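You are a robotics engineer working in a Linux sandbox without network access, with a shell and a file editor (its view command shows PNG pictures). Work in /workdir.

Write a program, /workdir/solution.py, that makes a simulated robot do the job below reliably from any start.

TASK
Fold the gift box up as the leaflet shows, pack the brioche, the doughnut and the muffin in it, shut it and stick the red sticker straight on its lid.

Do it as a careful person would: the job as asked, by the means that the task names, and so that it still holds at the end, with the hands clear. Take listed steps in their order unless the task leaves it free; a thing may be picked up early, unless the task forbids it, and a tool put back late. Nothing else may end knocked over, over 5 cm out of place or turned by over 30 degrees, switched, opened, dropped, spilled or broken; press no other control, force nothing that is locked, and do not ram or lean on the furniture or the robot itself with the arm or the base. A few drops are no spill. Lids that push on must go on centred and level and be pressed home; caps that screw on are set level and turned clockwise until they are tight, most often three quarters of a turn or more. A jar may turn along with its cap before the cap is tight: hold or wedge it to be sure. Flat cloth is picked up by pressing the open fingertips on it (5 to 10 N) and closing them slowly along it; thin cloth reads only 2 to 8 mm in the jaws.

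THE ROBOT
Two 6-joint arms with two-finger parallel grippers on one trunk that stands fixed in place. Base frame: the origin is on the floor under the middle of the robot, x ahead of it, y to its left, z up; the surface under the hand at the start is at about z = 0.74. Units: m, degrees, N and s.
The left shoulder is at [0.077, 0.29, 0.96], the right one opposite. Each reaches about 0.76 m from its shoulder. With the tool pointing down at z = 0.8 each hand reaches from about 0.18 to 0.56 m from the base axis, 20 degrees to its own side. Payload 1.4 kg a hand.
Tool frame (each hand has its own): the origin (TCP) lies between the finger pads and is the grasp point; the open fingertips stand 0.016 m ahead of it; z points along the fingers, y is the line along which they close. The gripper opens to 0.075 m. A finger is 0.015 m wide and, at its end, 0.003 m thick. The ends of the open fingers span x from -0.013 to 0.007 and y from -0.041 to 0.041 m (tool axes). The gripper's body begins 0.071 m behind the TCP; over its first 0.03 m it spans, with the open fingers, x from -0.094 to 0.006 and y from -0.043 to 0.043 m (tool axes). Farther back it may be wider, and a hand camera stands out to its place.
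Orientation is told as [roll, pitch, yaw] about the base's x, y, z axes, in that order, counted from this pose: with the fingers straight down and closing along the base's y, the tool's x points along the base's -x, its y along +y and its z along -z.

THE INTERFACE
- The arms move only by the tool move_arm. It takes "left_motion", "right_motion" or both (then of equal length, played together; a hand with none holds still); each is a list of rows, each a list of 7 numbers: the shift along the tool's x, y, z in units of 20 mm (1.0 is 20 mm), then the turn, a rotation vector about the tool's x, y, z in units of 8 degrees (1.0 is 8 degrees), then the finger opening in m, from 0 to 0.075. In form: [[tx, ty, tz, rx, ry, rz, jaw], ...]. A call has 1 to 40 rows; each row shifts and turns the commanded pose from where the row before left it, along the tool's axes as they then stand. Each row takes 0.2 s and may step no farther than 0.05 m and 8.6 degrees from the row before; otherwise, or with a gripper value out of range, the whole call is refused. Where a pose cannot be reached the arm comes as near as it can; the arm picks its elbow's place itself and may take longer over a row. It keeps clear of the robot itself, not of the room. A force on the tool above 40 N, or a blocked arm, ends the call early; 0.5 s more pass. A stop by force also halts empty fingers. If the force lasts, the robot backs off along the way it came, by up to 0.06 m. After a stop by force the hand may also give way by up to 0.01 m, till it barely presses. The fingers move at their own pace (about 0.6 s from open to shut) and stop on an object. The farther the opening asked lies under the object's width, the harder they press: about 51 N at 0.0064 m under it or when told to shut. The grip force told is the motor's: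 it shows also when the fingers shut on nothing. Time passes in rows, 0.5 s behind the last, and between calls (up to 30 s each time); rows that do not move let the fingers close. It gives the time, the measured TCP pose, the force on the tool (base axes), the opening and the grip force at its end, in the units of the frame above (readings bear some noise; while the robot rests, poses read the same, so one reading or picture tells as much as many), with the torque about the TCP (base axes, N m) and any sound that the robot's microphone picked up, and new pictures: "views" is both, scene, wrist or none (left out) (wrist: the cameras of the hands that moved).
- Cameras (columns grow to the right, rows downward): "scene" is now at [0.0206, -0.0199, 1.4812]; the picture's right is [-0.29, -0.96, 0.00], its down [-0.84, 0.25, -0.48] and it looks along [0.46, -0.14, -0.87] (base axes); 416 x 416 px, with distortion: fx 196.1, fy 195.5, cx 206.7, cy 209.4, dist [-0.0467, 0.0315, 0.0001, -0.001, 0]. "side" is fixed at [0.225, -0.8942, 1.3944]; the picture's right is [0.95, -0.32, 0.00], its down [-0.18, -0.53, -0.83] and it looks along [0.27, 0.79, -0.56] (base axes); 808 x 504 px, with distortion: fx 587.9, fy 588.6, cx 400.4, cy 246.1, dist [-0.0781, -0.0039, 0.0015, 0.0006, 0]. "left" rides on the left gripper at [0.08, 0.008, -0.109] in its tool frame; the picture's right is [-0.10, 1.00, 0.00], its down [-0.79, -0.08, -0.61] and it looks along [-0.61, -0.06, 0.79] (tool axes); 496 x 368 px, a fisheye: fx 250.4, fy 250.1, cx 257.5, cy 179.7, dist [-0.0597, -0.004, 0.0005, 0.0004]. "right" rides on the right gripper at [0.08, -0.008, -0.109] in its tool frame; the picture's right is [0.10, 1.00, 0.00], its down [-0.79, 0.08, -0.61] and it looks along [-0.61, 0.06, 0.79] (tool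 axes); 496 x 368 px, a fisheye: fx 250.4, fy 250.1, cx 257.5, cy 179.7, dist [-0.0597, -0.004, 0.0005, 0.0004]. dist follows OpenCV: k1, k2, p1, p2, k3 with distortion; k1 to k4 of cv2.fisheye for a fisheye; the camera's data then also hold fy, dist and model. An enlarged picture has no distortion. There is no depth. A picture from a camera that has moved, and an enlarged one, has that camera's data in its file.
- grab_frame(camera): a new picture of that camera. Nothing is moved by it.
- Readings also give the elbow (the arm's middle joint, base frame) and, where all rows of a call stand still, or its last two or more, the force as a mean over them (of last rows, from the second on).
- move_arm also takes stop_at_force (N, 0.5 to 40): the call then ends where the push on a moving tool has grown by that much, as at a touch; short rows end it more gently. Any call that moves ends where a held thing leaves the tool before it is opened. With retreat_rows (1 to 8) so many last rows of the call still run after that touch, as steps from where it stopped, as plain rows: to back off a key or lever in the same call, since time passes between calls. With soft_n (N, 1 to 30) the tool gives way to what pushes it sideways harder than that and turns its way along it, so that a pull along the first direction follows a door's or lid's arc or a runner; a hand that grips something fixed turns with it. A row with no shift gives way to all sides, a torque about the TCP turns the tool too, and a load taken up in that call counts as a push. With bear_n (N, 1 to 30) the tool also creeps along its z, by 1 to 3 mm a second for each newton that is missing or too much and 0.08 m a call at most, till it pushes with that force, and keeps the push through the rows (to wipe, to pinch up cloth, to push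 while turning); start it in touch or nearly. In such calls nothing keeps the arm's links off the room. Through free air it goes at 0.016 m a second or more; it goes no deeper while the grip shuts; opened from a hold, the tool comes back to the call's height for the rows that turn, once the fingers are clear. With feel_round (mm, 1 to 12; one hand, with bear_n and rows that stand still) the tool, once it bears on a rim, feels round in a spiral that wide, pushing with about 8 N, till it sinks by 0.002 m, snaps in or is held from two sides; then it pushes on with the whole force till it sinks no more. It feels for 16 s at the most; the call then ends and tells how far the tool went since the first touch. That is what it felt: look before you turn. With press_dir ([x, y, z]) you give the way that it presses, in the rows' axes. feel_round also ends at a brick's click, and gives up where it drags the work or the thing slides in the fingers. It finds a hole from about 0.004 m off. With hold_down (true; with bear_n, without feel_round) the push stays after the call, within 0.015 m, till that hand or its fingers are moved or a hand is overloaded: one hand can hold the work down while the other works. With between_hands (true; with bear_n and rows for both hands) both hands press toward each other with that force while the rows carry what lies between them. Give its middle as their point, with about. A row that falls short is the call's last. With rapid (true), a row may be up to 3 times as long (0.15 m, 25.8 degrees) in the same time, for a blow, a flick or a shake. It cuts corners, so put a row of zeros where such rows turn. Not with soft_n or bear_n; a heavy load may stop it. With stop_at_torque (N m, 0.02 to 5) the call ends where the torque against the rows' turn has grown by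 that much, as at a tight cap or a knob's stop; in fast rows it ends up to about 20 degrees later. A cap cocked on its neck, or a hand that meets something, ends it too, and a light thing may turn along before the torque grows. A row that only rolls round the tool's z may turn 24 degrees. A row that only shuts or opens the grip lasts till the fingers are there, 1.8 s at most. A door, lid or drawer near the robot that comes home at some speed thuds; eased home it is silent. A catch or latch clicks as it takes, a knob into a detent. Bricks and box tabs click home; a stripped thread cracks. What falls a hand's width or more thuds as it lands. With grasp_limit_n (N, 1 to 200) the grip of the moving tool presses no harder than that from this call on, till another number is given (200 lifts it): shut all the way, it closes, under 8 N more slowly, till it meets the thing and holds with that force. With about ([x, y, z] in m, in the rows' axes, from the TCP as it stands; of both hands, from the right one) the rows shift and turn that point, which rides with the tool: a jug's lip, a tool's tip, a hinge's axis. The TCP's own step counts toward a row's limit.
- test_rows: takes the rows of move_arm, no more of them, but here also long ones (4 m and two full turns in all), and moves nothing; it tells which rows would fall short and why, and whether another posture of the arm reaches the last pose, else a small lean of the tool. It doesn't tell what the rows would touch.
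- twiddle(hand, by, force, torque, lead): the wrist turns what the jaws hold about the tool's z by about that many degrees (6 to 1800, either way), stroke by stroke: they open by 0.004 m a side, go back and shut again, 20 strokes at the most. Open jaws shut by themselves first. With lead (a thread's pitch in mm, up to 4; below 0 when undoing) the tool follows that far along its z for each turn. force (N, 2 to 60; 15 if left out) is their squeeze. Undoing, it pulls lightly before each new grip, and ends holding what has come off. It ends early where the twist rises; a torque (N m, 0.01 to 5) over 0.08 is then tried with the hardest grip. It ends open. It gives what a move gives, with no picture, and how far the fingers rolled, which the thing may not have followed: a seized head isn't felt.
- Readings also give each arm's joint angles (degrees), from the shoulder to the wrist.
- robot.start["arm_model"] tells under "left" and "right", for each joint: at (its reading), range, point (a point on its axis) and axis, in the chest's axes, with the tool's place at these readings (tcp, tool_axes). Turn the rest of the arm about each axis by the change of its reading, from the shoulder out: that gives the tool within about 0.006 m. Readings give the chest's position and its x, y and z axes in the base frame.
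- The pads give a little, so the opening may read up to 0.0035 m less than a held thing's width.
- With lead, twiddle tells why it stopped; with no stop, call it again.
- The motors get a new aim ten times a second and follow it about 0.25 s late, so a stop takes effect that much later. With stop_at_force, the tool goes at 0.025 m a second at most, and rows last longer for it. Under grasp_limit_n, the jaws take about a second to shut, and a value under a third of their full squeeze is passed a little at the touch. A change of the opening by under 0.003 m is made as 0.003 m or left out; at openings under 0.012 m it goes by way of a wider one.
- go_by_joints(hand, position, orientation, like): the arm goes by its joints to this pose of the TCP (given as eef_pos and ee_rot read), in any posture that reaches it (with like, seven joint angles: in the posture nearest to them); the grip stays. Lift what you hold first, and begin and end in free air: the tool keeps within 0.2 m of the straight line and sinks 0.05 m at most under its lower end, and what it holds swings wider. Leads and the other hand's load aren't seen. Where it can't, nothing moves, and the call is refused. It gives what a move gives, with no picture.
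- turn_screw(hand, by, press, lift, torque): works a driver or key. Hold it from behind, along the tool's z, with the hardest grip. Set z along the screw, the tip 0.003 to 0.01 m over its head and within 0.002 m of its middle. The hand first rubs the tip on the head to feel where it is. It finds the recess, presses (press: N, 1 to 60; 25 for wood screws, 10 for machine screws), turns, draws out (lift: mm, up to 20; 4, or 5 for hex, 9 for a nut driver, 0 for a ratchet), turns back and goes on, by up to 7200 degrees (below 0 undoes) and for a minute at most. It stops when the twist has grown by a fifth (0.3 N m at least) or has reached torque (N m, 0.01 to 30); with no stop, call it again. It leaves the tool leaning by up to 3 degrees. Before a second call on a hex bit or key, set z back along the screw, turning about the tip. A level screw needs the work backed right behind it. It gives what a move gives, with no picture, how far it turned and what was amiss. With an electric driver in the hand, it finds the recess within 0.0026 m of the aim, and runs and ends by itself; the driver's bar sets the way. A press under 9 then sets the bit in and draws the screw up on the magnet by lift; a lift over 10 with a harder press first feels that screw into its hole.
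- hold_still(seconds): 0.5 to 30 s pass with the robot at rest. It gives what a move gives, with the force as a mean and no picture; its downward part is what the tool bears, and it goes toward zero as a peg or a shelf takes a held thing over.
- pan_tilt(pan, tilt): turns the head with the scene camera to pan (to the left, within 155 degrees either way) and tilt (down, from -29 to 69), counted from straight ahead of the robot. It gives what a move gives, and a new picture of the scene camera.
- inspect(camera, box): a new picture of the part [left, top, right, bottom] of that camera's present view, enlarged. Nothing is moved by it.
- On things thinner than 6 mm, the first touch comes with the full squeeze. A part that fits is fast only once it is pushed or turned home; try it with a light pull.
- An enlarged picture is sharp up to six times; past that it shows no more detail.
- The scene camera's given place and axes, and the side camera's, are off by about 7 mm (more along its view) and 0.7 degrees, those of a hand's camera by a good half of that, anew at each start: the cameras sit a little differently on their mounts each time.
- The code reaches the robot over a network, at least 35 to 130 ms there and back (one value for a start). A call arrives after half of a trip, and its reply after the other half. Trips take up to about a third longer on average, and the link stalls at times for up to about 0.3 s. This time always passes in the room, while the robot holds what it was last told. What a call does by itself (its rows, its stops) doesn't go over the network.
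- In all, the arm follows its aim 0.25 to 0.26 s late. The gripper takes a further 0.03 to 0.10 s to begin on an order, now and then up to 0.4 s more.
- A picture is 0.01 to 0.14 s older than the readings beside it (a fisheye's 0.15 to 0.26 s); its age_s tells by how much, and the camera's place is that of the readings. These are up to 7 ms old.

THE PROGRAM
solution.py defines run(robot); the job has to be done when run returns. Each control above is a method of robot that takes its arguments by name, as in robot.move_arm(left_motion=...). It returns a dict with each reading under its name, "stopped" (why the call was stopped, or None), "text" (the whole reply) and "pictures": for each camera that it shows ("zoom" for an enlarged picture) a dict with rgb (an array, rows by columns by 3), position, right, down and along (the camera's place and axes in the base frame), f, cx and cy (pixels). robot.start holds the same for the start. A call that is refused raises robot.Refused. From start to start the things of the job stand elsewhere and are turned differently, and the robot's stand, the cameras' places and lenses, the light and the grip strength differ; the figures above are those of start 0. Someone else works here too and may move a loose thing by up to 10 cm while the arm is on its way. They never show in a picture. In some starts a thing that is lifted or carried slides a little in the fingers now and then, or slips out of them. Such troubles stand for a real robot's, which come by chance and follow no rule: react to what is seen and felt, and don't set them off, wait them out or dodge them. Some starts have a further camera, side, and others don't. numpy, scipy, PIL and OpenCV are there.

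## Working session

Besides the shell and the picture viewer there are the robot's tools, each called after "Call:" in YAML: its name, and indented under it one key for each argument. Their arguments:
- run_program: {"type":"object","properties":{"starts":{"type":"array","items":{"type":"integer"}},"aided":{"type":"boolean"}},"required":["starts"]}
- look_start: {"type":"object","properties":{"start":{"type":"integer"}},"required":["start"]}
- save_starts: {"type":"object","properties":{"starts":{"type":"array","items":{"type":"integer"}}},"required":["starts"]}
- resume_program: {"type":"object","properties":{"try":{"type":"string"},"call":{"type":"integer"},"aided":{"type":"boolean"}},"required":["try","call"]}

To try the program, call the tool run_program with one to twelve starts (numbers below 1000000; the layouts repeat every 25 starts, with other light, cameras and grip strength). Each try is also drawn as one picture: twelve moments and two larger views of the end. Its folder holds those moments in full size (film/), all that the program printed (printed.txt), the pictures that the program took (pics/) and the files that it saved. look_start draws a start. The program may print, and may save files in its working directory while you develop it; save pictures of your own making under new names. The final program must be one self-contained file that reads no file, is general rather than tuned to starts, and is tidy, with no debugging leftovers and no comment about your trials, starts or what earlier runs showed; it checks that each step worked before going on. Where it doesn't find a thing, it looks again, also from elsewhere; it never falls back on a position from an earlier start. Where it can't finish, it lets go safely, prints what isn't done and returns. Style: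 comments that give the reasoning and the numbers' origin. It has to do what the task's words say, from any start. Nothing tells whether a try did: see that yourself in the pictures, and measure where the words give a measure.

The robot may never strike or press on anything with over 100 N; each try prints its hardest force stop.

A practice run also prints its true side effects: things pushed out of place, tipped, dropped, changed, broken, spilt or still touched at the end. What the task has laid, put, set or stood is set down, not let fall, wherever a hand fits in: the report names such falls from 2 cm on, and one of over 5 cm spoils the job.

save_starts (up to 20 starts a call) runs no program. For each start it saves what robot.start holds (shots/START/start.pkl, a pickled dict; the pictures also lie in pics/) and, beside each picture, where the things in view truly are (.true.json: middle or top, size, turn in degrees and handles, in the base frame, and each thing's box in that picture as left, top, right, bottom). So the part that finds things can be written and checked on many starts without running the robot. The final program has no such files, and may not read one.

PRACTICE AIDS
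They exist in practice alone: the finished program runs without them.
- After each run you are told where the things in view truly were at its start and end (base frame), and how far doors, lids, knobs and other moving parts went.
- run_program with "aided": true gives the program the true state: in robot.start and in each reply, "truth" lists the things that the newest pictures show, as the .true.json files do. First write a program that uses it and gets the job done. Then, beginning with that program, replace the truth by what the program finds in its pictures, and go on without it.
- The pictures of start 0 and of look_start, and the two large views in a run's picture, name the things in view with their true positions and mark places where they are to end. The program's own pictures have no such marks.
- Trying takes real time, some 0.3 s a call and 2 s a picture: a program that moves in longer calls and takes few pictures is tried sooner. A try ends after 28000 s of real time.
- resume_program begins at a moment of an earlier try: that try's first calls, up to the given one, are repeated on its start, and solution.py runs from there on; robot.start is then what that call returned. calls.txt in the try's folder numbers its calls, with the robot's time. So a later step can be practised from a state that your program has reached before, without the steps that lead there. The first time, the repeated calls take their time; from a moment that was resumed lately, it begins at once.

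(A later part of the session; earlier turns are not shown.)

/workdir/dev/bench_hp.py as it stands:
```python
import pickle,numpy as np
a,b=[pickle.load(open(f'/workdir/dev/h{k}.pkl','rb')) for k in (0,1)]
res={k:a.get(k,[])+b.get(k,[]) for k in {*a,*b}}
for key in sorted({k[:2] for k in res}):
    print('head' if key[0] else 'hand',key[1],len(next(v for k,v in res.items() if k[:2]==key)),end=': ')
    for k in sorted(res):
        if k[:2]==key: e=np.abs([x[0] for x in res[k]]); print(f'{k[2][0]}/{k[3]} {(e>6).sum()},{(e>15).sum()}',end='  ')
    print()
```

```bash
cd /workdir && sed -n 1,215p src/b_vision.py; cat dev/bench_h.py
```

```text
# ---------------------------------------------------------------- pictures

class View:
    """A picture and its camera; the columns of R are the picture's right, down and line of sight."""

    def __init__(self, picture):
        self.data, self.rgb = picture, picture["rgb"]
        self.p = vec(*picture["position"])
        self.R = np.stack([picture["right"], picture["down"], picture["along"]], 1).astype(float)
        self.focal = vec(picture["f"], picture.get("fy", picture["f"]))
        self.centre = vec(picture["cx"], picture["cy"])

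    def move(self, R, t):
        self.p, self.R = R @ self.p + t, R @ self.R
        return self

    def project(self, points):
        d = (points - self.p) @ self.R
        flat, k = d[..., :2] / np.maximum(d[..., 2:], 1e-3), self.data.get("dist")
        if k is not None:
            r = np.linalg.norm(flat, axis=-1, keepdims=True) + 1e-9
            if self.data["model"] == "fisheye":
                angle = np.arctan(r)
                flat = flat * angle * np.polyval([*k[::-1], 1], angle**2) / r
            else:
                # The two tangential terms are under half a pixel and are left out.
                flat = flat * np.polyval([k[4], k[1], k[0], 1], r**2)
        return flat * self.focal + self.centre

    def rays(self, pixels):
        """Directions through pixels of an enlarged picture, which has no distortion."""
        flat = (np.asarray(pixels, float) - self.centre) / self.focal
        return unit(np.concatenate([flat, np.ones_like(flat[..., :1])], -1) @ self.R.T)

    def on_level(self, pixels, z):
        rays = self.rays(pixels)
        return self.p + rays * (z - self.p[2]) / rays[..., 2:]

    def colours(self, points, image):
        pixels = self.project(points).astype(np.float32).reshape(len(points), -1, 2)
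        found = cv2.remap(image, pixels[..., 0], pixels[..., 1], cv2.INTER_LINEAR)
        return found.reshape(points.shape[:-1] + image.shape[2:])

    def plan(self, centre, half, cell):
        """The picture laid out on the level plane through centre: a grid of points, and their colours."""
        steps = np.arange(-round(half / cell), round(half / cell) + 1) * cell
        points = centre + steps[:, None, None] * U + steps[:, None] * V
        return points, self.colours(points, self.rgb).astype(np.float32)


def is_pink(rgb):
    """Pink has more red than green, and, unlike wood or pastry, about as much blue as green."""
    r, g, b = np.moveaxis(rgb.astype(np.float32), -1, 0)
    tone = (r - g) / (r + g + 20)
    return (tone > 0.045) & (tone < 0.33) & (b > 0.82 * g)


def is_green(rgb):
    r, g, b = np.moveaxis(rgb, -1, 0)
    return (g > 1.12 * r) & (g > 1.05 * b)


def outline_samples():
    """Points every 4 mm along all panels' outlines: owner, place, direction and outward normal."""
    rows = []
    for owner, (_, _, outline) in enumerate(PANELS.values()):
        corners = np.c_[outline, np.zeros(len(outline))] / 1000
        following = np.roll(corners, -1, 0)
        up = unit(np.cross(corners, following).sum(0))
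        for a, b in zip(corners, following):
            count = int(np.linalg.norm(b - a) / 0.004 + 0.3)
            rows += [(owner, a + (b - a) * (k + 0.5) / count, unit(b - a), np.cross(unit(b - a), up))
                     for k in range(count)]
    return [np.array(column) for column in zip(*rows)]


def carried_by(hinge):
    """Which panels move when this hinge turns."""
    def hangs_on(name):
        return name is not None and (name == hinge or hangs_on(PANELS[name][0]))
    return np.array([hangs_on(name) for name in PANELS])


OWNER, EDGE_AT, EDGE_ALONG, EDGE_OUT = outline_samples()
CARRIED = {hinge: carried_by(hinge) for hinge in HINGES}


def placed_frames(box):
    frames = panel_frames(box.angles).values()
    return np.array([box.R @ R for R, _ in frames]), np.array([box.p + box.R @ t for _, t in frames])


def first_panel(frames, eye, rays):
    """The panel that each ray meets first, or -1."""
    nearest, who = np.full(len(rays), np.inf), np.full(len(rays), -1)
    for index, (R, t, mask) in enumerate(zip(*frames, MASKS.values())):
        origin, d = (eye - t) @ R, rays @ R
        along = -origin[2] / np.where(np.abs(d[:, 2]) < 1e-9, 1e-9, d[:, 2])
        cell = np.clip(np.round((origin[:2] + along[:, None] * d[:, :2]) * 2000 + 550), 0, 1099).astype(int)
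        hit = mask[cell[:, 0], cell[:, 1]] & (along > 0) & (along < nearest)
        nearest[hit], who[hit] = along[hit], index
    return who


def hidden(eye, points, balls):
    """Whether one of the balls, or the plate under the robot's shoulders, hides each point from the eye."""
    centres, radii = balls
    rays, offsets = unit(points - eye), centres - eye
    along = rays @ offsets.T
    miss = np.sum(offsets**2, 1) - along**2
    by_ball = (miss < radii**2) & (along > 0.05) & (along < np.linalg.norm(points - eye, axis=-1)[..., None])
    by_plate = (eye[2] > PLATE_TOP) & (eye[0] + rays[..., 0] * (PLATE_TOP - eye[2]) / rays[..., 2] < PLATE_FRONT + 0.012)
    return by_ball.any(-1) | by_plate & (points[..., 2] < PLATE_TOP)


class Edges:
    """The box's edges that a camera should see, and how the picture changes across each."""

    def __init__(self, view, box, balls, reach, only=None):
        Rs, ts = frames = placed_frames(box)
        index = np.arange(len(OWNER)) if only is None else np.flatnonzero(only[OWNER])
        R = Rs[OWNER[index]]
        points = np.einsum("nij,nj->ni", R, EDGE_AT[index]) + ts[OWNER[index]]
        sight = unit(points - view.p)
        across = unit(np.cross(sight, np.einsum("nij,nj->ni", R, EDGE_ALONG[index])) + 1e-12)
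        facing = np.einsum("nij,nj,ni->n", R, EDGE_OUT[index], across)
        across *= np.sign(facing)[:, None]
        behind = first_panel(frames, view.p, points + 0.003 * across - view.p)
        seen = first_panel(frames, view.p, points - 0.0012 * across - view.p) == OWNER[index]
        # Two panels that lie nearly parallel are lit alike and show no edge between them.
        seen &= (behind < 0) | (np.abs(np.sum(Rs[behind][:, :, 2] * R[:, :, 2], 1)) < 0.97)
        pixel = view.project(points)
        seen &= (pixel > 4).all(1) & (pixel < np.array(view.rgb.shape[1::-1]) - 4).all(1)
        seen &= (np.abs(facing) > 0.15) & ~hidden(view.p, points, balls)
        self.index, self.points, self.across = index[seen], points[seen], across[seen]
        self.outline = behind[seen] < 0
        # The card is 1.5 mm thick, so its outline stands out from its middle plane.
        self.proud = 0.00075 * np.abs(np.sum(R[seen][:, :, 2] * self.across, 1))
        self.offsets = np.linspace(-1, 1, 61) * (reach + 0.004)
        self.strength = np.zeros((seen.sum(), 61))
        if seen.any():
            self.measure(view, reach)

    def measure(self, view, reach):
        if not hasattr(view, "smooth"):
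            view.smooth = cv2.GaussianBlur(view.rgb.astype(np.float32), (0, 0), 0.8)
        line = self.points[:, None] + (self.proud[:, None] + self.offsets)[..., None] * self.across[:, None]
        rgb = view.colours(line, view.smooth)
        pixel = np.median(np.linalg.norm(self.points - view.p, axis=1)) / view.focal[0]
        gap = int(np.clip(np.ceil(max(0.001, 1.8 * pixel) / (self.offsets[1] - self.offsets[0])), 1, 12))
        inside, outside = rgb[:, :-2 * gap], rgb[:, 2 * gap:]
        red = (inside[..., 0] - inside[..., 1]) - (outside[..., 0] - outside[..., 1])
        against_room = np.where(is_pink(outside), 0, np.maximum(red, 0) / (inside[..., 0] + 10))
        shade = np.abs(np.log((inside.sum(-1) + 10) / (outside.sum(-1) + 10)))
        against_card = np.where(is_pink(outside), np.maximum(shade - 0.02, 0), 0)
        step = np.where(self.outline[:, None], against_room, against_card) * is_pink(inside)
        self.strength[:, gap:-gap] = step
        self.strength[:, np.abs(self.offsets) > reach + 0.002] = 0
        self.gap = gap

    def found(self, reach):
        """How far out each edge was found, and how much that is to be trusted."""
        best = (np.sqrt(self.strength) * np.exp(-0.5 * (self.offsets / reach)**2)).argmax(1)[:, None]
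        window = np.clip(best + np.arange(-2 * self.gap, 2 * self.gap + 1), 0, 60)
        strength = np.take_along_axis(self.strength, window, 1)
        weight = np.maximum(strength - 0.5 * strength.max(1, keepdims=True), 0)
        offset = (weight * self.offsets[window]).sum(1) / (weight.sum(1) + 1e-9)
        return offset, np.minimum(strength.max(1) / 0.08, 1)


def fit_box(view, box, balls, pivot, doubt, hinges, start=np.zeros(6), reaches=(0.014, 0.008, 0.004, 0.0025, 0.0025)):
    """Fits the box to a picture. doubt is the covariance of its shift and turn about the pivot;
    hinges gives the spread of each angle in degrees. Returns the box, the shift and turn, the
    covariance of all that was fitted, and the share of the edges that were found in place."""
    names = list(hinges)
    prior = np.zeros((6 + len(names),) * 2)
    prior[:6, :6] = np.linalg.inv(doubt)
    prior[6:, 6:] = np.diag(1 / np.radians([hinges[name] for name in names])**2)

    def changed(x):
        angles = {name: box.angles[name] + np.degrees(change) for name, change in zip(names, x[6:])}
        return Box(turn(x[3:6]) @ box.R, pivot + x[:3] + turn(x[3:6]) @ (box.p - pivot), {**box.angles, **angles})

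    x = np.r_[start, np.zeros(len(names))]
    fitted = changed(x)
    for reach in reaches:
        edges = Edges(view, fitted, balls, reach)
        if len(edges.index) < 12:
            return box, np.zeros(6), np.linalg.inv(prior), 0
        offset, trust = edges.found(reach)
        target = edges.points + offset[:, None] * edges.across
        owner = OWNER[edges.index]
        for _ in range(4):
            Rs, ts = placed_frames(fitted)
            points = np.einsum("nij,nj->ni", Rs[owner], EDGE_AT[edges.index]) + ts[owner]
            miss = np.sum((points - target) * edges.across, 1)
            columns = [edges.across, np.cross(points - pivot, edges.across)]
            for name in names:
                k, (axis, at) = list(PANELS).index(name), PANELS[name][1]
                spin = Rs[k] @ np.cross(np.eye(3)[axis], W) * np.sign(at)
                motion = np.cross(spin, points - ts[k] - Rs[k][:, axis] * at / 1000)
                columns.append((np.sum(motion * edges.across, 1) * CARRIED[name][owner])[:, None])
            J = np.hstack(columns)
            # Neighbouring samples share their errors, hence 1.5 mm each though an edge is found to 0.3 mm.
            weight = trust / (1 + (miss / max(0.0008, reach / 4))**2) / 0.0015**2
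            information = prior + J.T @ (J * weight[:, None])
            x -= np.linalg.solve(information, J.T @ (weight * miss) + prior @ x)
            fitted = changed(x)
    share = np.mean(((trust > 0.3) & (np.abs(miss) < 0.0015))[edges.outline]) if edges.outline.any() else 0
    return fitted, x[:6], np.linalg.inv(information), share


def scan_hinge(view, box, balls, name, low, high):
"""hinge estimates against truth, over recorded views"""
import sys; A=sys.argv[1:]
exec(open('/workdir/dev/rec.py').read())
old_scan=scan_hinge
def mk(near,bias,prior,floor):
  def scan(view, box, balls, name, low, high):
    axis, at = PANELS[name][1]
    def score(angle):
        edges = Edges(view, Box(box.R, box.p, {**box.angles, name: angle}), balls, 0.008, CARRIED[name])
        found = [np.minimum(edges.strength[:, np.abs(edges.offsets - shift) < near].max(1) / 0.08, 1) for shift in (0, -0.007, 0.007)]
        lever = np.minimum(np.abs(EDGE_AT[edges.index, axis] - at / 1000) / 0.02, 1)
        return max(lever @ (found[0] - (found[1] + found[2]) / 2 - bias),floor) - abs(angle - box.angles[name]) / prior
    return Box(box.R, box.p, {**box.angles, name: max(np.arange(low, high + 1, 3.0), key=score)})
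  return scan
V_={'old':old_scan,'new':mk(.003,.15,15,-99),'floor':mk(.003,.15,15,0)}
rs=[r for p in ('061','062') for r in recs(p) if r.get('ranges') and r['tbox']]
rs=[r for k,r in enumerate(rs) if not (r['kind']=='scene' and list(r['ranges'])==['front'] and k%3)]
rng=np.random.default_rng(0); res={}
for r in rs[int(A[0])::2]:
    T=tb(r); b=r['box']
    if np.linalg.norm(T.p-b.p)>.03: continue
    if r['kind']=='scene': piv,d=b.p,np.diag(vec(0.012,0.012,0.001,0.004,0.004,0.06)**2)
    else: piv,d=r['tcp'],np.diag(np.r_[[.005]*3,[.015]*3]**2)
    right={k:v for k,v in T.angles.items() if k not in r['ranges']}
    wrong={k:rng.uniform(*v) for k,v in r['ranges'].items()}
    for mode,ang in (('as run',{}),('wrong',wrong)):
        for v,f in V_.items():
            if mode=='wrong' and v=='new' and 0: continue
            scan_hinge=f; fit=match_box(r['view'],Box(b.R,b.p,{**b.angles,**right,**ang}),r['balls'],piv,d,r['ranges'])
            for k in r['ranges']: res.setdefault((r['kind']=='scene',k.replace('_left','').replace('_right',''),mode,v),[]).append((fit[0].angles[k]-T.angles[k],r['run'],r['count']))
pickle.dump(res,open(f'/workdir/dev/h{A[0]}.pkl','wb'))
```

```bash
cd /workdir && sed -n 215,275p src/b_vision.py; cat dev/aid.py dev/fake.py dev/full.py dev/x1.py dev/mk.sh dev/ed.py
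```

```text
def scan_hinge(view, box, balls, name, low, high):
    """The box with the angle at which the edges that hang on this hinge match the picture best."""
    def score(trial):
        edges = Edges(view, trial, balls, 0.002, CARRIED[name])
        return np.sum(np.minimum(edges.strength.max(1) / 0.08, 1) - 0.4) - abs(trial.angles[name] - box.angles[name]) / 15
    return max((Box(box.R, box.p, {**box.angles, name: angle}) for angle in np.arange(low, high + 1, 3.0)), key=score)


def match_box(view, box, balls, pivot, doubt, ranges):
    """Like fit_box, where some hinges may stand anywhere in a range of angles."""
    spreads = {name: 10 if name in ranges else 0.5 if name == "base" else 2 for name in HINGES}
    best = fit_box(view, box, balls, pivot, doubt, spreads)
    # If that fails, the fit starts anew from far out along each main axis of the doubt.
    scale = vec(1, 1, 1, 0.15, 0.15, 0.15)
    values, axes = np.linalg.eigh(doubt * np.outer(scale, scale))
    for start in [np.zeros(6)] + [k * np.sqrt(values[n]) * axes[:, n] / scale for n in (5, 4, 3) for k in (2, -2)]:
        if best[3] < 0.5:
            fit = fit_box(view, box, balls, pivot, doubt, spreads, start, (0.03, 0.02, 0.012, 0.007, 0.004, 0.0025))
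            best = max(best, fit, key=lambda fit: fit[3])
    scanned = best[0]
    for name, (low, high) in ranges.items():
        scanned = scan_hinge(view, scanned, balls, name, low, high)
    if any(abs(scanned.angles[name] - best[0].angles[name]) > 4 for name in ranges):
        box = Box(box.R, box.p, {**box.angles, **{name: scanned.angles[name] for name in ranges}})
        return fit_box(view, box, balls, pivot, doubt, spreads, best[1])
    return best


def search_box(view, box, balls, turns, half):
    """The box, shifted and turned so that it covers as much pink and as little else as it can."""
    cell, side = 0.006, 60
    points, rgb = view.plan(box.p, half + cell * side, cell)
    pink = np.where(hidden(view.p, points, balls) | (rgb.sum(-1) == 0), 0, 2 * is_pink(rgb) - 1).astype(np.float32)
    surface, found = box.surface() - box.p, []
    for angle in turns:
        rays = box.p + surface @ rot(W, angle).T - view.p
        shadow = view.p + rays * (TABLE - view.p[2]) / rays[:, 2:] - box.p
        template = np.zeros((2 * side + 1,) * 2, np.float32)
        template[tuple(np.clip(np.round(shadow[:, :2] / cell).astype(int) + side, 0, 2 * side).T)] = 1
        match = cv2.matchTemplate(pink, cv2.morphologyEx(template, cv2.MORPH_CLOSE, np.ones((3, 3))), cv2.TM_CCORR)
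        row, column = np.unravel_index(match.argmax(), match.shape)
        found.append((match.max(), Box(rot(W, angle) @ box.R, points[row + side, column + side], box.angles)))
    return max(found, key=lambda pair: pair[0])[1]


# Green over red and blue over red, each from and to. The card has about 0.77 and 0.8, the table 1.25 and 1.
PASTRIES = {"brioche": (0.42, 0.72, 0, 0.29), "doughnut": (0.86, 1.06, 0.6, 0.97), "muffin": (0.4, 0.74, 0.29, 0.58)}


def find_pastry(view, name, near, half):
    """Where a round patch of the pastry's colour is, 50 mm across, and how clearly it stands out."""
    points, rgb = view.plan(near, half + 0.04, 0.002)
    r, g, b = np.moveaxis(cv2.GaussianBlur(rgb, (0, 0), 1), -1, 0)
    g_low, g_high, b_low, b_high = PASTRIES[name]
    mask = (g > g_low * r) & (g < g_high * r) & (b > b_low * r) & (b < b_high * r)
    if name == "doughnut":
        # The robot's own parts can have its hue, but are darker.
        mask &= g > 0.9 * np.median(g)
    radius = np.hypot(*np.mgrid[-20:21, -20:21]) * 2
    disc, ring = radius < 20, (radius > 32) & (radius < 41)
    score = cv2.filter2D(mask.astype(np.float32), -1, disc / disc.sum() - 2 * ring / ring.sum())[20:-20, 20:-20]


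# ================================================================ development aids
import builtins, pickle, traceback, time
np.set_printoptions(precision=1, suppress=True, linewidth=200)
_LOG = open('log.txt', 'w')
def print(*a, **k):
    builtins.print(*a, **k, file=_LOG); _LOG.flush()
TRUE = {'front': 'front wall', 'back': 'back wall', 'lid': 'lid', 'tuck': 'tuck flap'}
for _s in ('left', 'right'):
    for _k, _n in dict(front_ear='front ear', back_ear='back ear', inner='inner wall', outer='outer wall', top='wall top', wing='lid wing').items():
        TRUE[f'{_k}_{_s}'] = f'{_s} {_n}'
def short(k): return k.replace('_left','L').replace('_right','R').replace('front_ear','fe').replace('back_ear','be')
def brief(angles, least=2.5):
    return ' '.join(f"{short(k)}={v:.0f}" for k, v in angles.items() if abs(v) > least)
def ints(a): return '[' + ' '.join('%d' % x for x in np.round(a)) + ']'
class Stop(Exception): pass
class Aided(Job):
    first, last, tries, offset = 0, 9, 4, np.zeros(3)
    def __init__(self, robot):
        self.true, self.things, self.count, self.t0 = {}, {}, 0, time.time()
        super().__init__(robot); self.absorb(robot.start)
        if 'side' in robot.start.get('pictures', {}): self.side_camera = robot.start['pictures']['side']
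    def absorb(self, reply):
        for t in reply.get('truth', []): self.things[t['name']] = t
        self.true = {k: self.things['gift box ' + n]['now'] for k, n in TRUE.items() if 'gift box ' + n in self.things}
    def call(self, name, **k):
        r = super().call(name, **k); self.absorb(r); self.count += 1
        if r.get('stopped') or 'out of reach' in r['text'] or any(w in r['text'].lower() for w in ('sound', 'click', 'heard', 'thud', 'leant')):
            print(f'#{self.count}   !!', [l[:170] for l in r['text'].split('\n') if not l.startswith(('left_', 'right_', 'chest', 'head', 'clock', 'left joints', 'right joints', 'stops so far', 'truth'))][:3])
        return r
    def true_box(self):
        t = self.things['gift box']
        R, b = rot(W, t['yaw'] + 90), t['tilt'] if t['tilt'] > 8 else 0
        return Box(R, vec(*t['centre'][:2], TABLE) - R[:, 0] * .052 * (1 - cos(b)), {**self.true, 'base': -b, 'back': self.true.get('back', 0) - b})
    def note(self, tag, h=None, thing=None):
        t = self.things.get('gift box'); s = ''
        if h: s = f'err{ints(self.box.R.T @ (h.pose()[0] - h.goal.p) * 1000)} w={h.width() * 1000:.1f} F{ints(self.box.R.T @ h.force())}'
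        if t and h: s += f" box{ints(self.box.local(vec(*t['centre']) + self.offset))} {wrap(t['yaw'] + 90 - heading(self.box.R)):.0f} t{t['tilt']:.0f}"
        if thing == 'pastry' and t: thing = min(PASTRIES, key=lambda n: np.linalg.norm(vec(*self.things[n]['centre']) - h.pose()[0]))
        if thing in self.things:
            o = self.things[thing]; s += f" | {thing[:6]} inhand{ints((vec(*o['centre']) + self.offset - h.pose()[0]) * 1000)} onbox{ints(self.true_box().local(vec(*o['centre'])))} t{o.get('tilt')}"
            if 'yaw' in o: s += f" yaw{wrap(o['yaw'] - t['yaw']):.0f}"
        print(f"#{self.count} {self.state['clock']:.0f}s", tag, s, brief(self.true) if h and not thing else '')
        if h: self.check()
    def keep(self, kind, view, **k):
        data = {n: v for n, v in view.data.items() if n != 'rgb'}; data['png'] = cv2.imencode('.png', view.rgb)[1].tobytes()
        with open('recs.pkl', 'ab') as f: pickle.dump(dict(kind=kind, count=self.count, data=data, p=view.p, R=view.R, balls=self.balls(), box=(self.box.R, self.box.p, dict(self.box.angles)), true=dict(self.true), tbox=self.things.get('gift box'), **k), f)
    def truly(self, k): return self.true_box().angles[k] if 'gift box' in self.things else 0
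    def wrong(self, box, ranges): return ' '.join(f'{short(k)}={box.angles[k]:.0f}({self.truly(k):.0f})' for k in ranges)
    def note_look(self, hand, view, box, twist, after, share, ranges):
        self.keep(hand.name, view, tcp=hand.pose()[0], ranges=ranges)
        if share < .55 or np.abs(twist[:3]).max() > .009 or any(abs(box.angles[k] - self.truly(k)) > 5 for k in ranges):
            print(f'#{self.count}   look {hand.name} share {share:.2f} d', ints(-twist[:3] * 1000), ints(-np.degrees(twist[3:])), 'sd', np.sqrt(np.diag(after)[:3]) * 1000, self.wrong(box, ranges))
    def note_survey(self, view, box, after, share, ranges):
        self.keep('scene', view, ranges=ranges); s = ''; bad = True
        if 'gift box' in self.things:
            T = self.true_box(); place = view.p + (box.p - view.p) * (TABLE - view.p[2]) / (box.p[2] - view.p[2]); d = place - T.p
            s = f'off{ints(d[:2] * 1000)} {wrap(heading(box.R) - heading(T.R)):.1f}'
            bad = np.abs(d - self.offset).max() > .004 or any(abs(box.angles[k] - self.truly(k)) > 5 for k in ranges)
            if share > .65 and np.abs(d).max() < .03: self.offset = d
        if bad or share < .7: print(f'#{self.count}   survey share {share:.2f} sd', np.sqrt(np.diag(after))[[0, 1, 5]] * 1000, 'moved', ints((box.p - self.box.p) * 1000), s, self.wrong(box, ranges))
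    def note_pastry(self, view, name, place, score):
        self.keep(name, view, place=place); d = (place - self.offset - self.things[name]['centre'])[:2] * 1000 if name in self.things else np.zeros(2)
        if score < .7 or np.abs(d).max() > 14: print(f'#{self.count}   {name} score {score:.2f} off{ints(d)}')
    def note_map(self, sights):
        for view, balls in sights: self.keep('map', view, fixed=self.fixed, mballs=balls, edge=self.edge, sticker=(self.sticker.R, self.sticker.p))
        b = self.things.get('brioche'); s = self.things.get('red sticker')
        if b and s: print(f"   edge {self.edge:.3f}({b['centre'][0] - .095:.2f}) left {self.left_edge:.3f}({b['centre'][1] + .105:.2f}) sticker off{ints((self.sticker.p - s['centre']) * 1000)} {wrap(heading(self.sticker.R) - s['yaw'] - 90):.0f}")
    def note_step(self, done, what, attempt):
        self.done = done; self.check(); print(f'== #{self.count} {self.state["clock"]:.0f}s real {time.time() - self.t0:.0f}s STEP {done} {what} try {attempt}')
        if done > self.last or attempt >= self.tries: raise Stop()
    def note_trouble(self):
        print('   at', ' < '.join(f'{f.name}:{f.lineno}' for f in traceback.extract_tb(__import__('sys').exc_info()[2])[:0:-1]), brief(self.true)); self.check()
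        if self.box is not None and self.wide is not None: self.keep('trouble', self.head_view(self.box.world((30, 0, 30)), .28)); self.side()
    def side(self, half=0.25):
        if hasattr(self, 'side_camera'):
            v = View(self.side_camera); P = self.box.world((20, 0, 50)); c, r = v.project(P); d = half * v.focal[0] / np.linalg.norm(P - v.p)
            self.call('inspect', camera='side', box=[int(max(0, c - d)), int(max(0, r - .62 * d)), int(min(807, c + d)), int(min(503, r + .62 * d))])
    def check(self):
        d = {k: v for k, v in self.__dict__.items() if k not in ('robot', 'hands', 't0')}
        d['state'] = {k: v for k, v in self.state.items() if k != 'pictures'}
        def pack(v):
            if isinstance(v, View): return ('@View', dict(v.__dict__, data={**v.data, 'rgb': None}, rgb=[0] * len(v.rgb)))
            return ('@' + type(v).__name__, v.__dict__) if isinstance(v, (Aim, Box)) else v
        d = {k: pack(v) for k, v in d.items()}
        if 'side_camera' in d: d['side_camera'] = {**d['side_camera'], 'rgb': None}
        hands = {s: {k: pack(v) for k, v in h.__dict__.items() if k != 'job'} for s, h in self.hands.items()}
        pickle.dump((d, hands), open(f'ck_{self.count}.pkl', 'wb'))
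    def restore(self, run, count):
        def unpack(v):
            if isinstance(v, tuple) and len(v) == 2 and isinstance(v[0], str) and v[0][0] == '@':
                o = object.__new__(globals()[v[0][1:]]); o.__dict__.update(v[1]); return o
            return v
        d, hands = pickle.load(open(f'/workdir/runs/{run}/ck_{count}.pkl', 'rb'))
        self.__dict__.update({k: unpack(v) for k, v in d.items() if k not in ('first', 'last', 'tries')})
        for s, h in hands.items(): self.hands[s].__dict__.update({k: unpack(v) for k, v in h.items()})
    def go_on(self):
        for name in ('get_bearings', 'raise_front', 'raise_back', 'build_sides', 'pack_pastries', 'bend_wings', 'shut')[:self.done]: setattr(type(self), name, lambda self: None)
        self.work()
def run(robot):
    j = Aided(robot)
    try: experiment(j, j.hands[1], j.hands[-1])
    except Stop: pass
    except Exception: print('CRASH', ' < '.join(f'{f.name}:{f.lineno}' for f in traceback.extract_tb(__import__('sys').exc_info()[2])[:0:-1]), traceback.format_exc().strip().split('\n')[-1])
    print(f'== END #{j.count} {j.state["clock"]:.0f}s real {time.time() - j.t0:.0f}s', brief(j.true))
"""kinematic dry run: python3 dev/fake.py layout..."""
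exec(open('/workdir/dev/ck.py').read()); exec(open('/workdir/dev/lay25.py').read())
import time,traceback
class FakeRobot:
    class Refused(Exception): pass
    def __init__(s):
        s.pose={1:(vec(.31,.12,.955),np.diag([-1.,1,-1])),-1:(vec(.29,-.16,1.02),np.diag([-1.,1,-1]))}; s.jaw={1:.075,-1:.075}; s.clock=0; s.start=s.reply(); s.worst={}
    def reply(s):
        r={'text':'','stopped':None,'clock':s.clock}
        for k,n in ((1,'left'),(-1,'right')):
            p,R=s.pose[k]; r[n+'_eef_pos']=list(p); r[n+'_ee_rot']=list(Rotation.from_matrix(R@np.diag([-1,1,-1])).as_euler('xyz',degrees=True))
            r[n+'_joint angles']=list(np.insert(joints(k,p,R),2,0)); r[n+'_gripper_width']=max(s.jaw[k],.0015); r[n+'_contact_force']=[0,0,0]
        return r
    def hold_still(s,seconds): s.clock+=seconds; return s.reply()
    def move_arm(s,left_motion=None,right_motion=None,**k):
        rows={k:m for k,m in ((1,left_motion),(-1,right_motion)) if m}
        for i in range(len(next(iter(rows.values())))):
            for k,m in rows.items():
                p,R=s.pose[k]; r=np.array(m[i]); assert np.linalg.norm(r[:3])*.02<=.05 and np.linalg.norm(r[3:6])*8<=8.6 and 0<=r[6]<=.075,r
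                s.pose[k]=(p+R@r[:3]*.02,R@turn(np.radians(r[3:6]*8))); s.jaw[k]=r[6]
            s.clock+=.2
            for k in rows: s.job.watch(k)
        s.clock+=.6; return s.reply()
class Fake(Job):
    def __init__(s,n):
        s.T=layout(n); r=FakeRobot(); r.job=s; super().__init__(r); s.world={k:vec(*s.T[k]['centre'][:2],TABLE+.024) for k in PASTRIES}; s.bad={}; s.t0=time.time()
    def watch(s,k):
        h=s.hands[k]
        if s.box is None or h.goal.wrench.any(): return
        q=joints(k,*s.robot.pose[k]); c,r=arm_balls(-k,joints(-k,*s.robot.pose[-k]),s.robot.jaw[-k]); jaw=s.robot.jaw[k]
        for name,g in (('things',Room(s.obstacles()).clearance(k,q,jaw)),('arm',Room(np.zeros((1,3)),(c,r)).clearance(k,q,jaw)-.01),('plate',off_plate(k,q,jaw)[0])):
            if g<0:
                f=[f.name for f in traceback.extract_stack() if f.name not in('move','send','call','move_arm','watch','<module>','work','approach','settle')]; key=(name,h.name[0],*f[-2:]); s.bad[key]=min(s.bad.get(key,0),round(g*1000))
    def note(s,tag,h=None,thing=None):
        if tag.startswith(('station','taken','hold ','spots','carried')) and s.verbose: print('   ',tag)
        if tag.startswith('station'): s.costs.append((s.done,tag.split('cost')[1].split()[0]))
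        if tag.startswith('taken'): s.carried=thing; s.moves+=1
        if tag=='put': s.world[s.carried]=vec(*h.pose()[0][:2],TABLE+.024)
        if tag=='rolled': s.box.angles['front']+=22
        if tag=='squeezed': s.clicks+=2
        if tag=='slid': s.slides+=1
    def note_step(s,done,what,attempt):
        s.done=done
        if s.verbose: print(f'== {what} {attempt} {s.robot.clock:.0f}s cpu {time.time()-s.t0:.0f}')
        if attempt: raise KeyboardInterrupt
    def note_trouble(s): print('   at',' < '.join(f.name for f in traceback.extract_tb(sys.exc_info()[2])[:0:-1]))
    def note_map(s,*a): pass
    def note_pastry(s,*a): pass
    def look(s,hand,**k): pass
    def calibrate(s,hand): hand.calibrated=True
    def survey(s,**k): s.box=Box(s.box.R,s.box.p,s.box.angles)
    def head_view(s,*a): return None
    def hand_view(s,*a): return None
    def spot_sticker(s,hand,frame,*a): return frame
    def find_blank(s): b=s.T['gift box']; s.box=Box(rot(W,b['yaw']+90),vec(*b['centre'][:2],TABLE))
    def find_sticker(s): t=s.T['red sticker']; s.sticker=Box(rot(W,t['yaw']+90),vec(*t['centre']))
    def call(s,name,**k):
        if name=='pan_tilt': return {'pictures':{'scene':None}}
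        return super().call(name,**k)
View=lambda p:None
def map_table(view):
    e=J.T['brioche']['centre'][0]-.095; l=J.T['brioche']['centre'][1]+.105
    foot=np.array([(e+.46,y,TABLE) for y in np.arange(-.2,.17,.015)])
    return e,l,(foot[:,None]+np.arange(0,.26,.02)[:,None]*vec(.5,0,1)).reshape(-1,3)
def map_clutter(*a): return np.vstack([np.mgrid[J.edge+.13:.8:.02,0:1,0:.17:.02].reshape(3,-1).T+vec(0,J.left_edge-.983,TABLE),np.mgrid[J.edge+.03:.8:.02,0:1,0:.17:.02].reshape(3,-1).T+vec(0,J.left_edge-1.06,TABLE)])
def find_pastry(view,name,near,half): return J.world[name].copy(),1
def fit_sticker(view,frame,*a): return frame,1
for n in sys.argv[1:]:
    if n=='v': continue
    J=Fake(int(n)); J.verbose='v' in sys.argv; J.costs=[]; J.moves=J.slides=0; print('#### layout',n)
    try: J.work()
    except KeyboardInterrupt: pass
    print(f'  {J.robot.clock:.0f}s cpu {time.time()-J.t0:.0f} pastry moves {J.moves} slides {J.slides} costs',' '.join(f'{a}:{b}' for a,b in J.costs)); print('  bad',J.bad,flush=True)
def experiment(j, L, R):
    j.tries = 2
    j.work()
def experiment(j, L, R):
    j.restore('062_start4', 394)
    hand = L
    at = lambda *args, **more: flap_aim(j.box, hand.side, *args, **more)
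    v = abs(hand.tip()[1]); z = hand.tip()[2]; print(v, z)
    for lean in (0, -5, -10, -15, -20):
        hand.move(at(v - 2, z, lean, 0, (0, 0, -8)), step=0.01)
        j.note(f'lean {lean} {np.degrees(np.arcsin((j.box.R.T @ hand.pose()[1])[2, 1])):.1f}', hand)
        if j.clicks > 1: break
    j.side(0.13)
    hand.move(at(v, z, 0, 0)); j.note('back', hand); hand.grip(26); j.note('rest', hand)
#!/bin/bash
cd /workdir; cat src/[a-z]_*.py dev/aid.py "$@" > solution.py; python3 -m py_compile solution.py
def sub(f,a,b,n=1):
    f=f if '/' in f else '/workdir/src/'+f+'.py'
    s=open(f).read(); assert s.count(a)>=1,(f,a); assert n==0 or s.count(a)==n,(f,a,s.count(a)); open(f,'w').write(s.replace(a,b))
def cut(f,a,b,new):
    "replace from the start of a up to (not including) b"
    f=f if '/' in f else '/workdir/src/'+f+'.py'
    s=open(f).read(); assert s.count(a)==1,(f,a,s.count(a)); i=s.index(a); j=len(s) if b is None else s.index(b,i+1); open(f,'w').write(s[:i]+new+s[j:])
```

```bash
cd /workdir && python3 dev/bench_hp.py; grep -n "class Box" -A32 src/a_geometry.py; grep -n "def wind_up" -A12 src/a_geometry.py
```

```text
hand back 44: a/floor 0,0  a/new 0,0  a/old 3,0  w/floor 1,0  w/new 1,0  w/old 3,0  
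hand back_ear 9: a/floor 0,0  a/new 0,0  a/old 0,0  w/floor 7,7  w/new 7,7  w/old 0,0  
hand front 45: a/floor 9,2  a/new 9,2  a/old 14,3  w/floor 11,1  w/new 11,1  w/old 15,3  
hand front_ear 13: a/floor 5,4  a/new 5,4  a/old 9,9  w/floor 12,10  w/new 12,10  w/old 12,11  
hand lid 5: a/floor 0,0  a/new 0,0  a/old 5,4  w/floor 0,0  w/new 0,0  w/old 5,3  
hand wing 3: a/floor 0,0  a/new 0,0  a/old 0,0  w/floor 0,0  w/new 0,0  w/old 2,1  
head back 55: a/floor 0,0  a/new 0,0  a/old 0,0  w/floor 3,3  w/new 3,3  w/old 3,3  
head base 10: a/floor 0,0  a/new 0,0  a/old 1,1  w/floor 2,1  w/new 2,1  w/old 1,0  
head front 46: a/floor 7,0  a/new 7,0  a/old 8,2  w/floor 11,2  w/new 11,2  w/old 9,1  
head lid 9: a/floor 1,1  a/new 1,1  a/old 1,0  w/floor 0,0  w/new 0,0  w/old 2,2  
head tuck 2: a/floor 0,0  a/new 0,0  a/old 1,1  w/floor 0,0  w/new 0,0  w/old 2,2  
head wing 14: a/floor 3,0  a/new 3,0  a/old 3,0  w/floor 3,2  w/new 3,0  w/old 11,8  
238:class Box:
239-    """Where the box stands (R, p) and how far each hinge is folded."""
240-
241-    def __init__(self, R, p, angles=()):
242-        self.R, self.p = R, p
243-        self.angles = {**dict.fromkeys(HINGES, 0.0), **dict(angles)}
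244-
245-    def world(self, mm):
246-        return self.p + np.asarray(mm) @ self.R.T / 1000
247-
248-    def local(self, p):
249-        return (p - self.p) @ self.R * 1000
250-
251-    def on(self, panel, u, v, lift=0, **angles):
252-        """Where a point of the flat blank is now, in mm in the box's axes."""
253-        R, t = panel_frames({**self.angles, **angles})[panel]
254-        return R @ vec(u, v, lift) + t * 1000
255-
256-    def surface(self):
257-        frames = panel_frames(self.angles)
258-        points = np.vstack([SURFACE[name] @ R.T + t for name, (R, t) in frames.items()])
259-        return self.world(points * 1000)
123:def wind_up(side, q, wrench):
124-    """How many degrees the command has to lead the soft joints for the hand to exert a wrench."""
125-    return np.degrees(np.einsum("...ij,...i->...j", jacobian(side, q), wrench) / JOINT_STIFFNESS)
126-
127-
128-def joint_margin(q):
129-    return np.minimum(q - JOINT_RANGE[:, 0], JOINT_RANGE[:, 1] - q).min(-1)
130-
131-
132-def within_range(side, q, p, R):
133-    """The posture q, or where the joints do not go so far, one that keeps the place and gives up some of the turn."""
134-    def miss(trial):
135-        place, axes, _ = forward(side, trial)
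```

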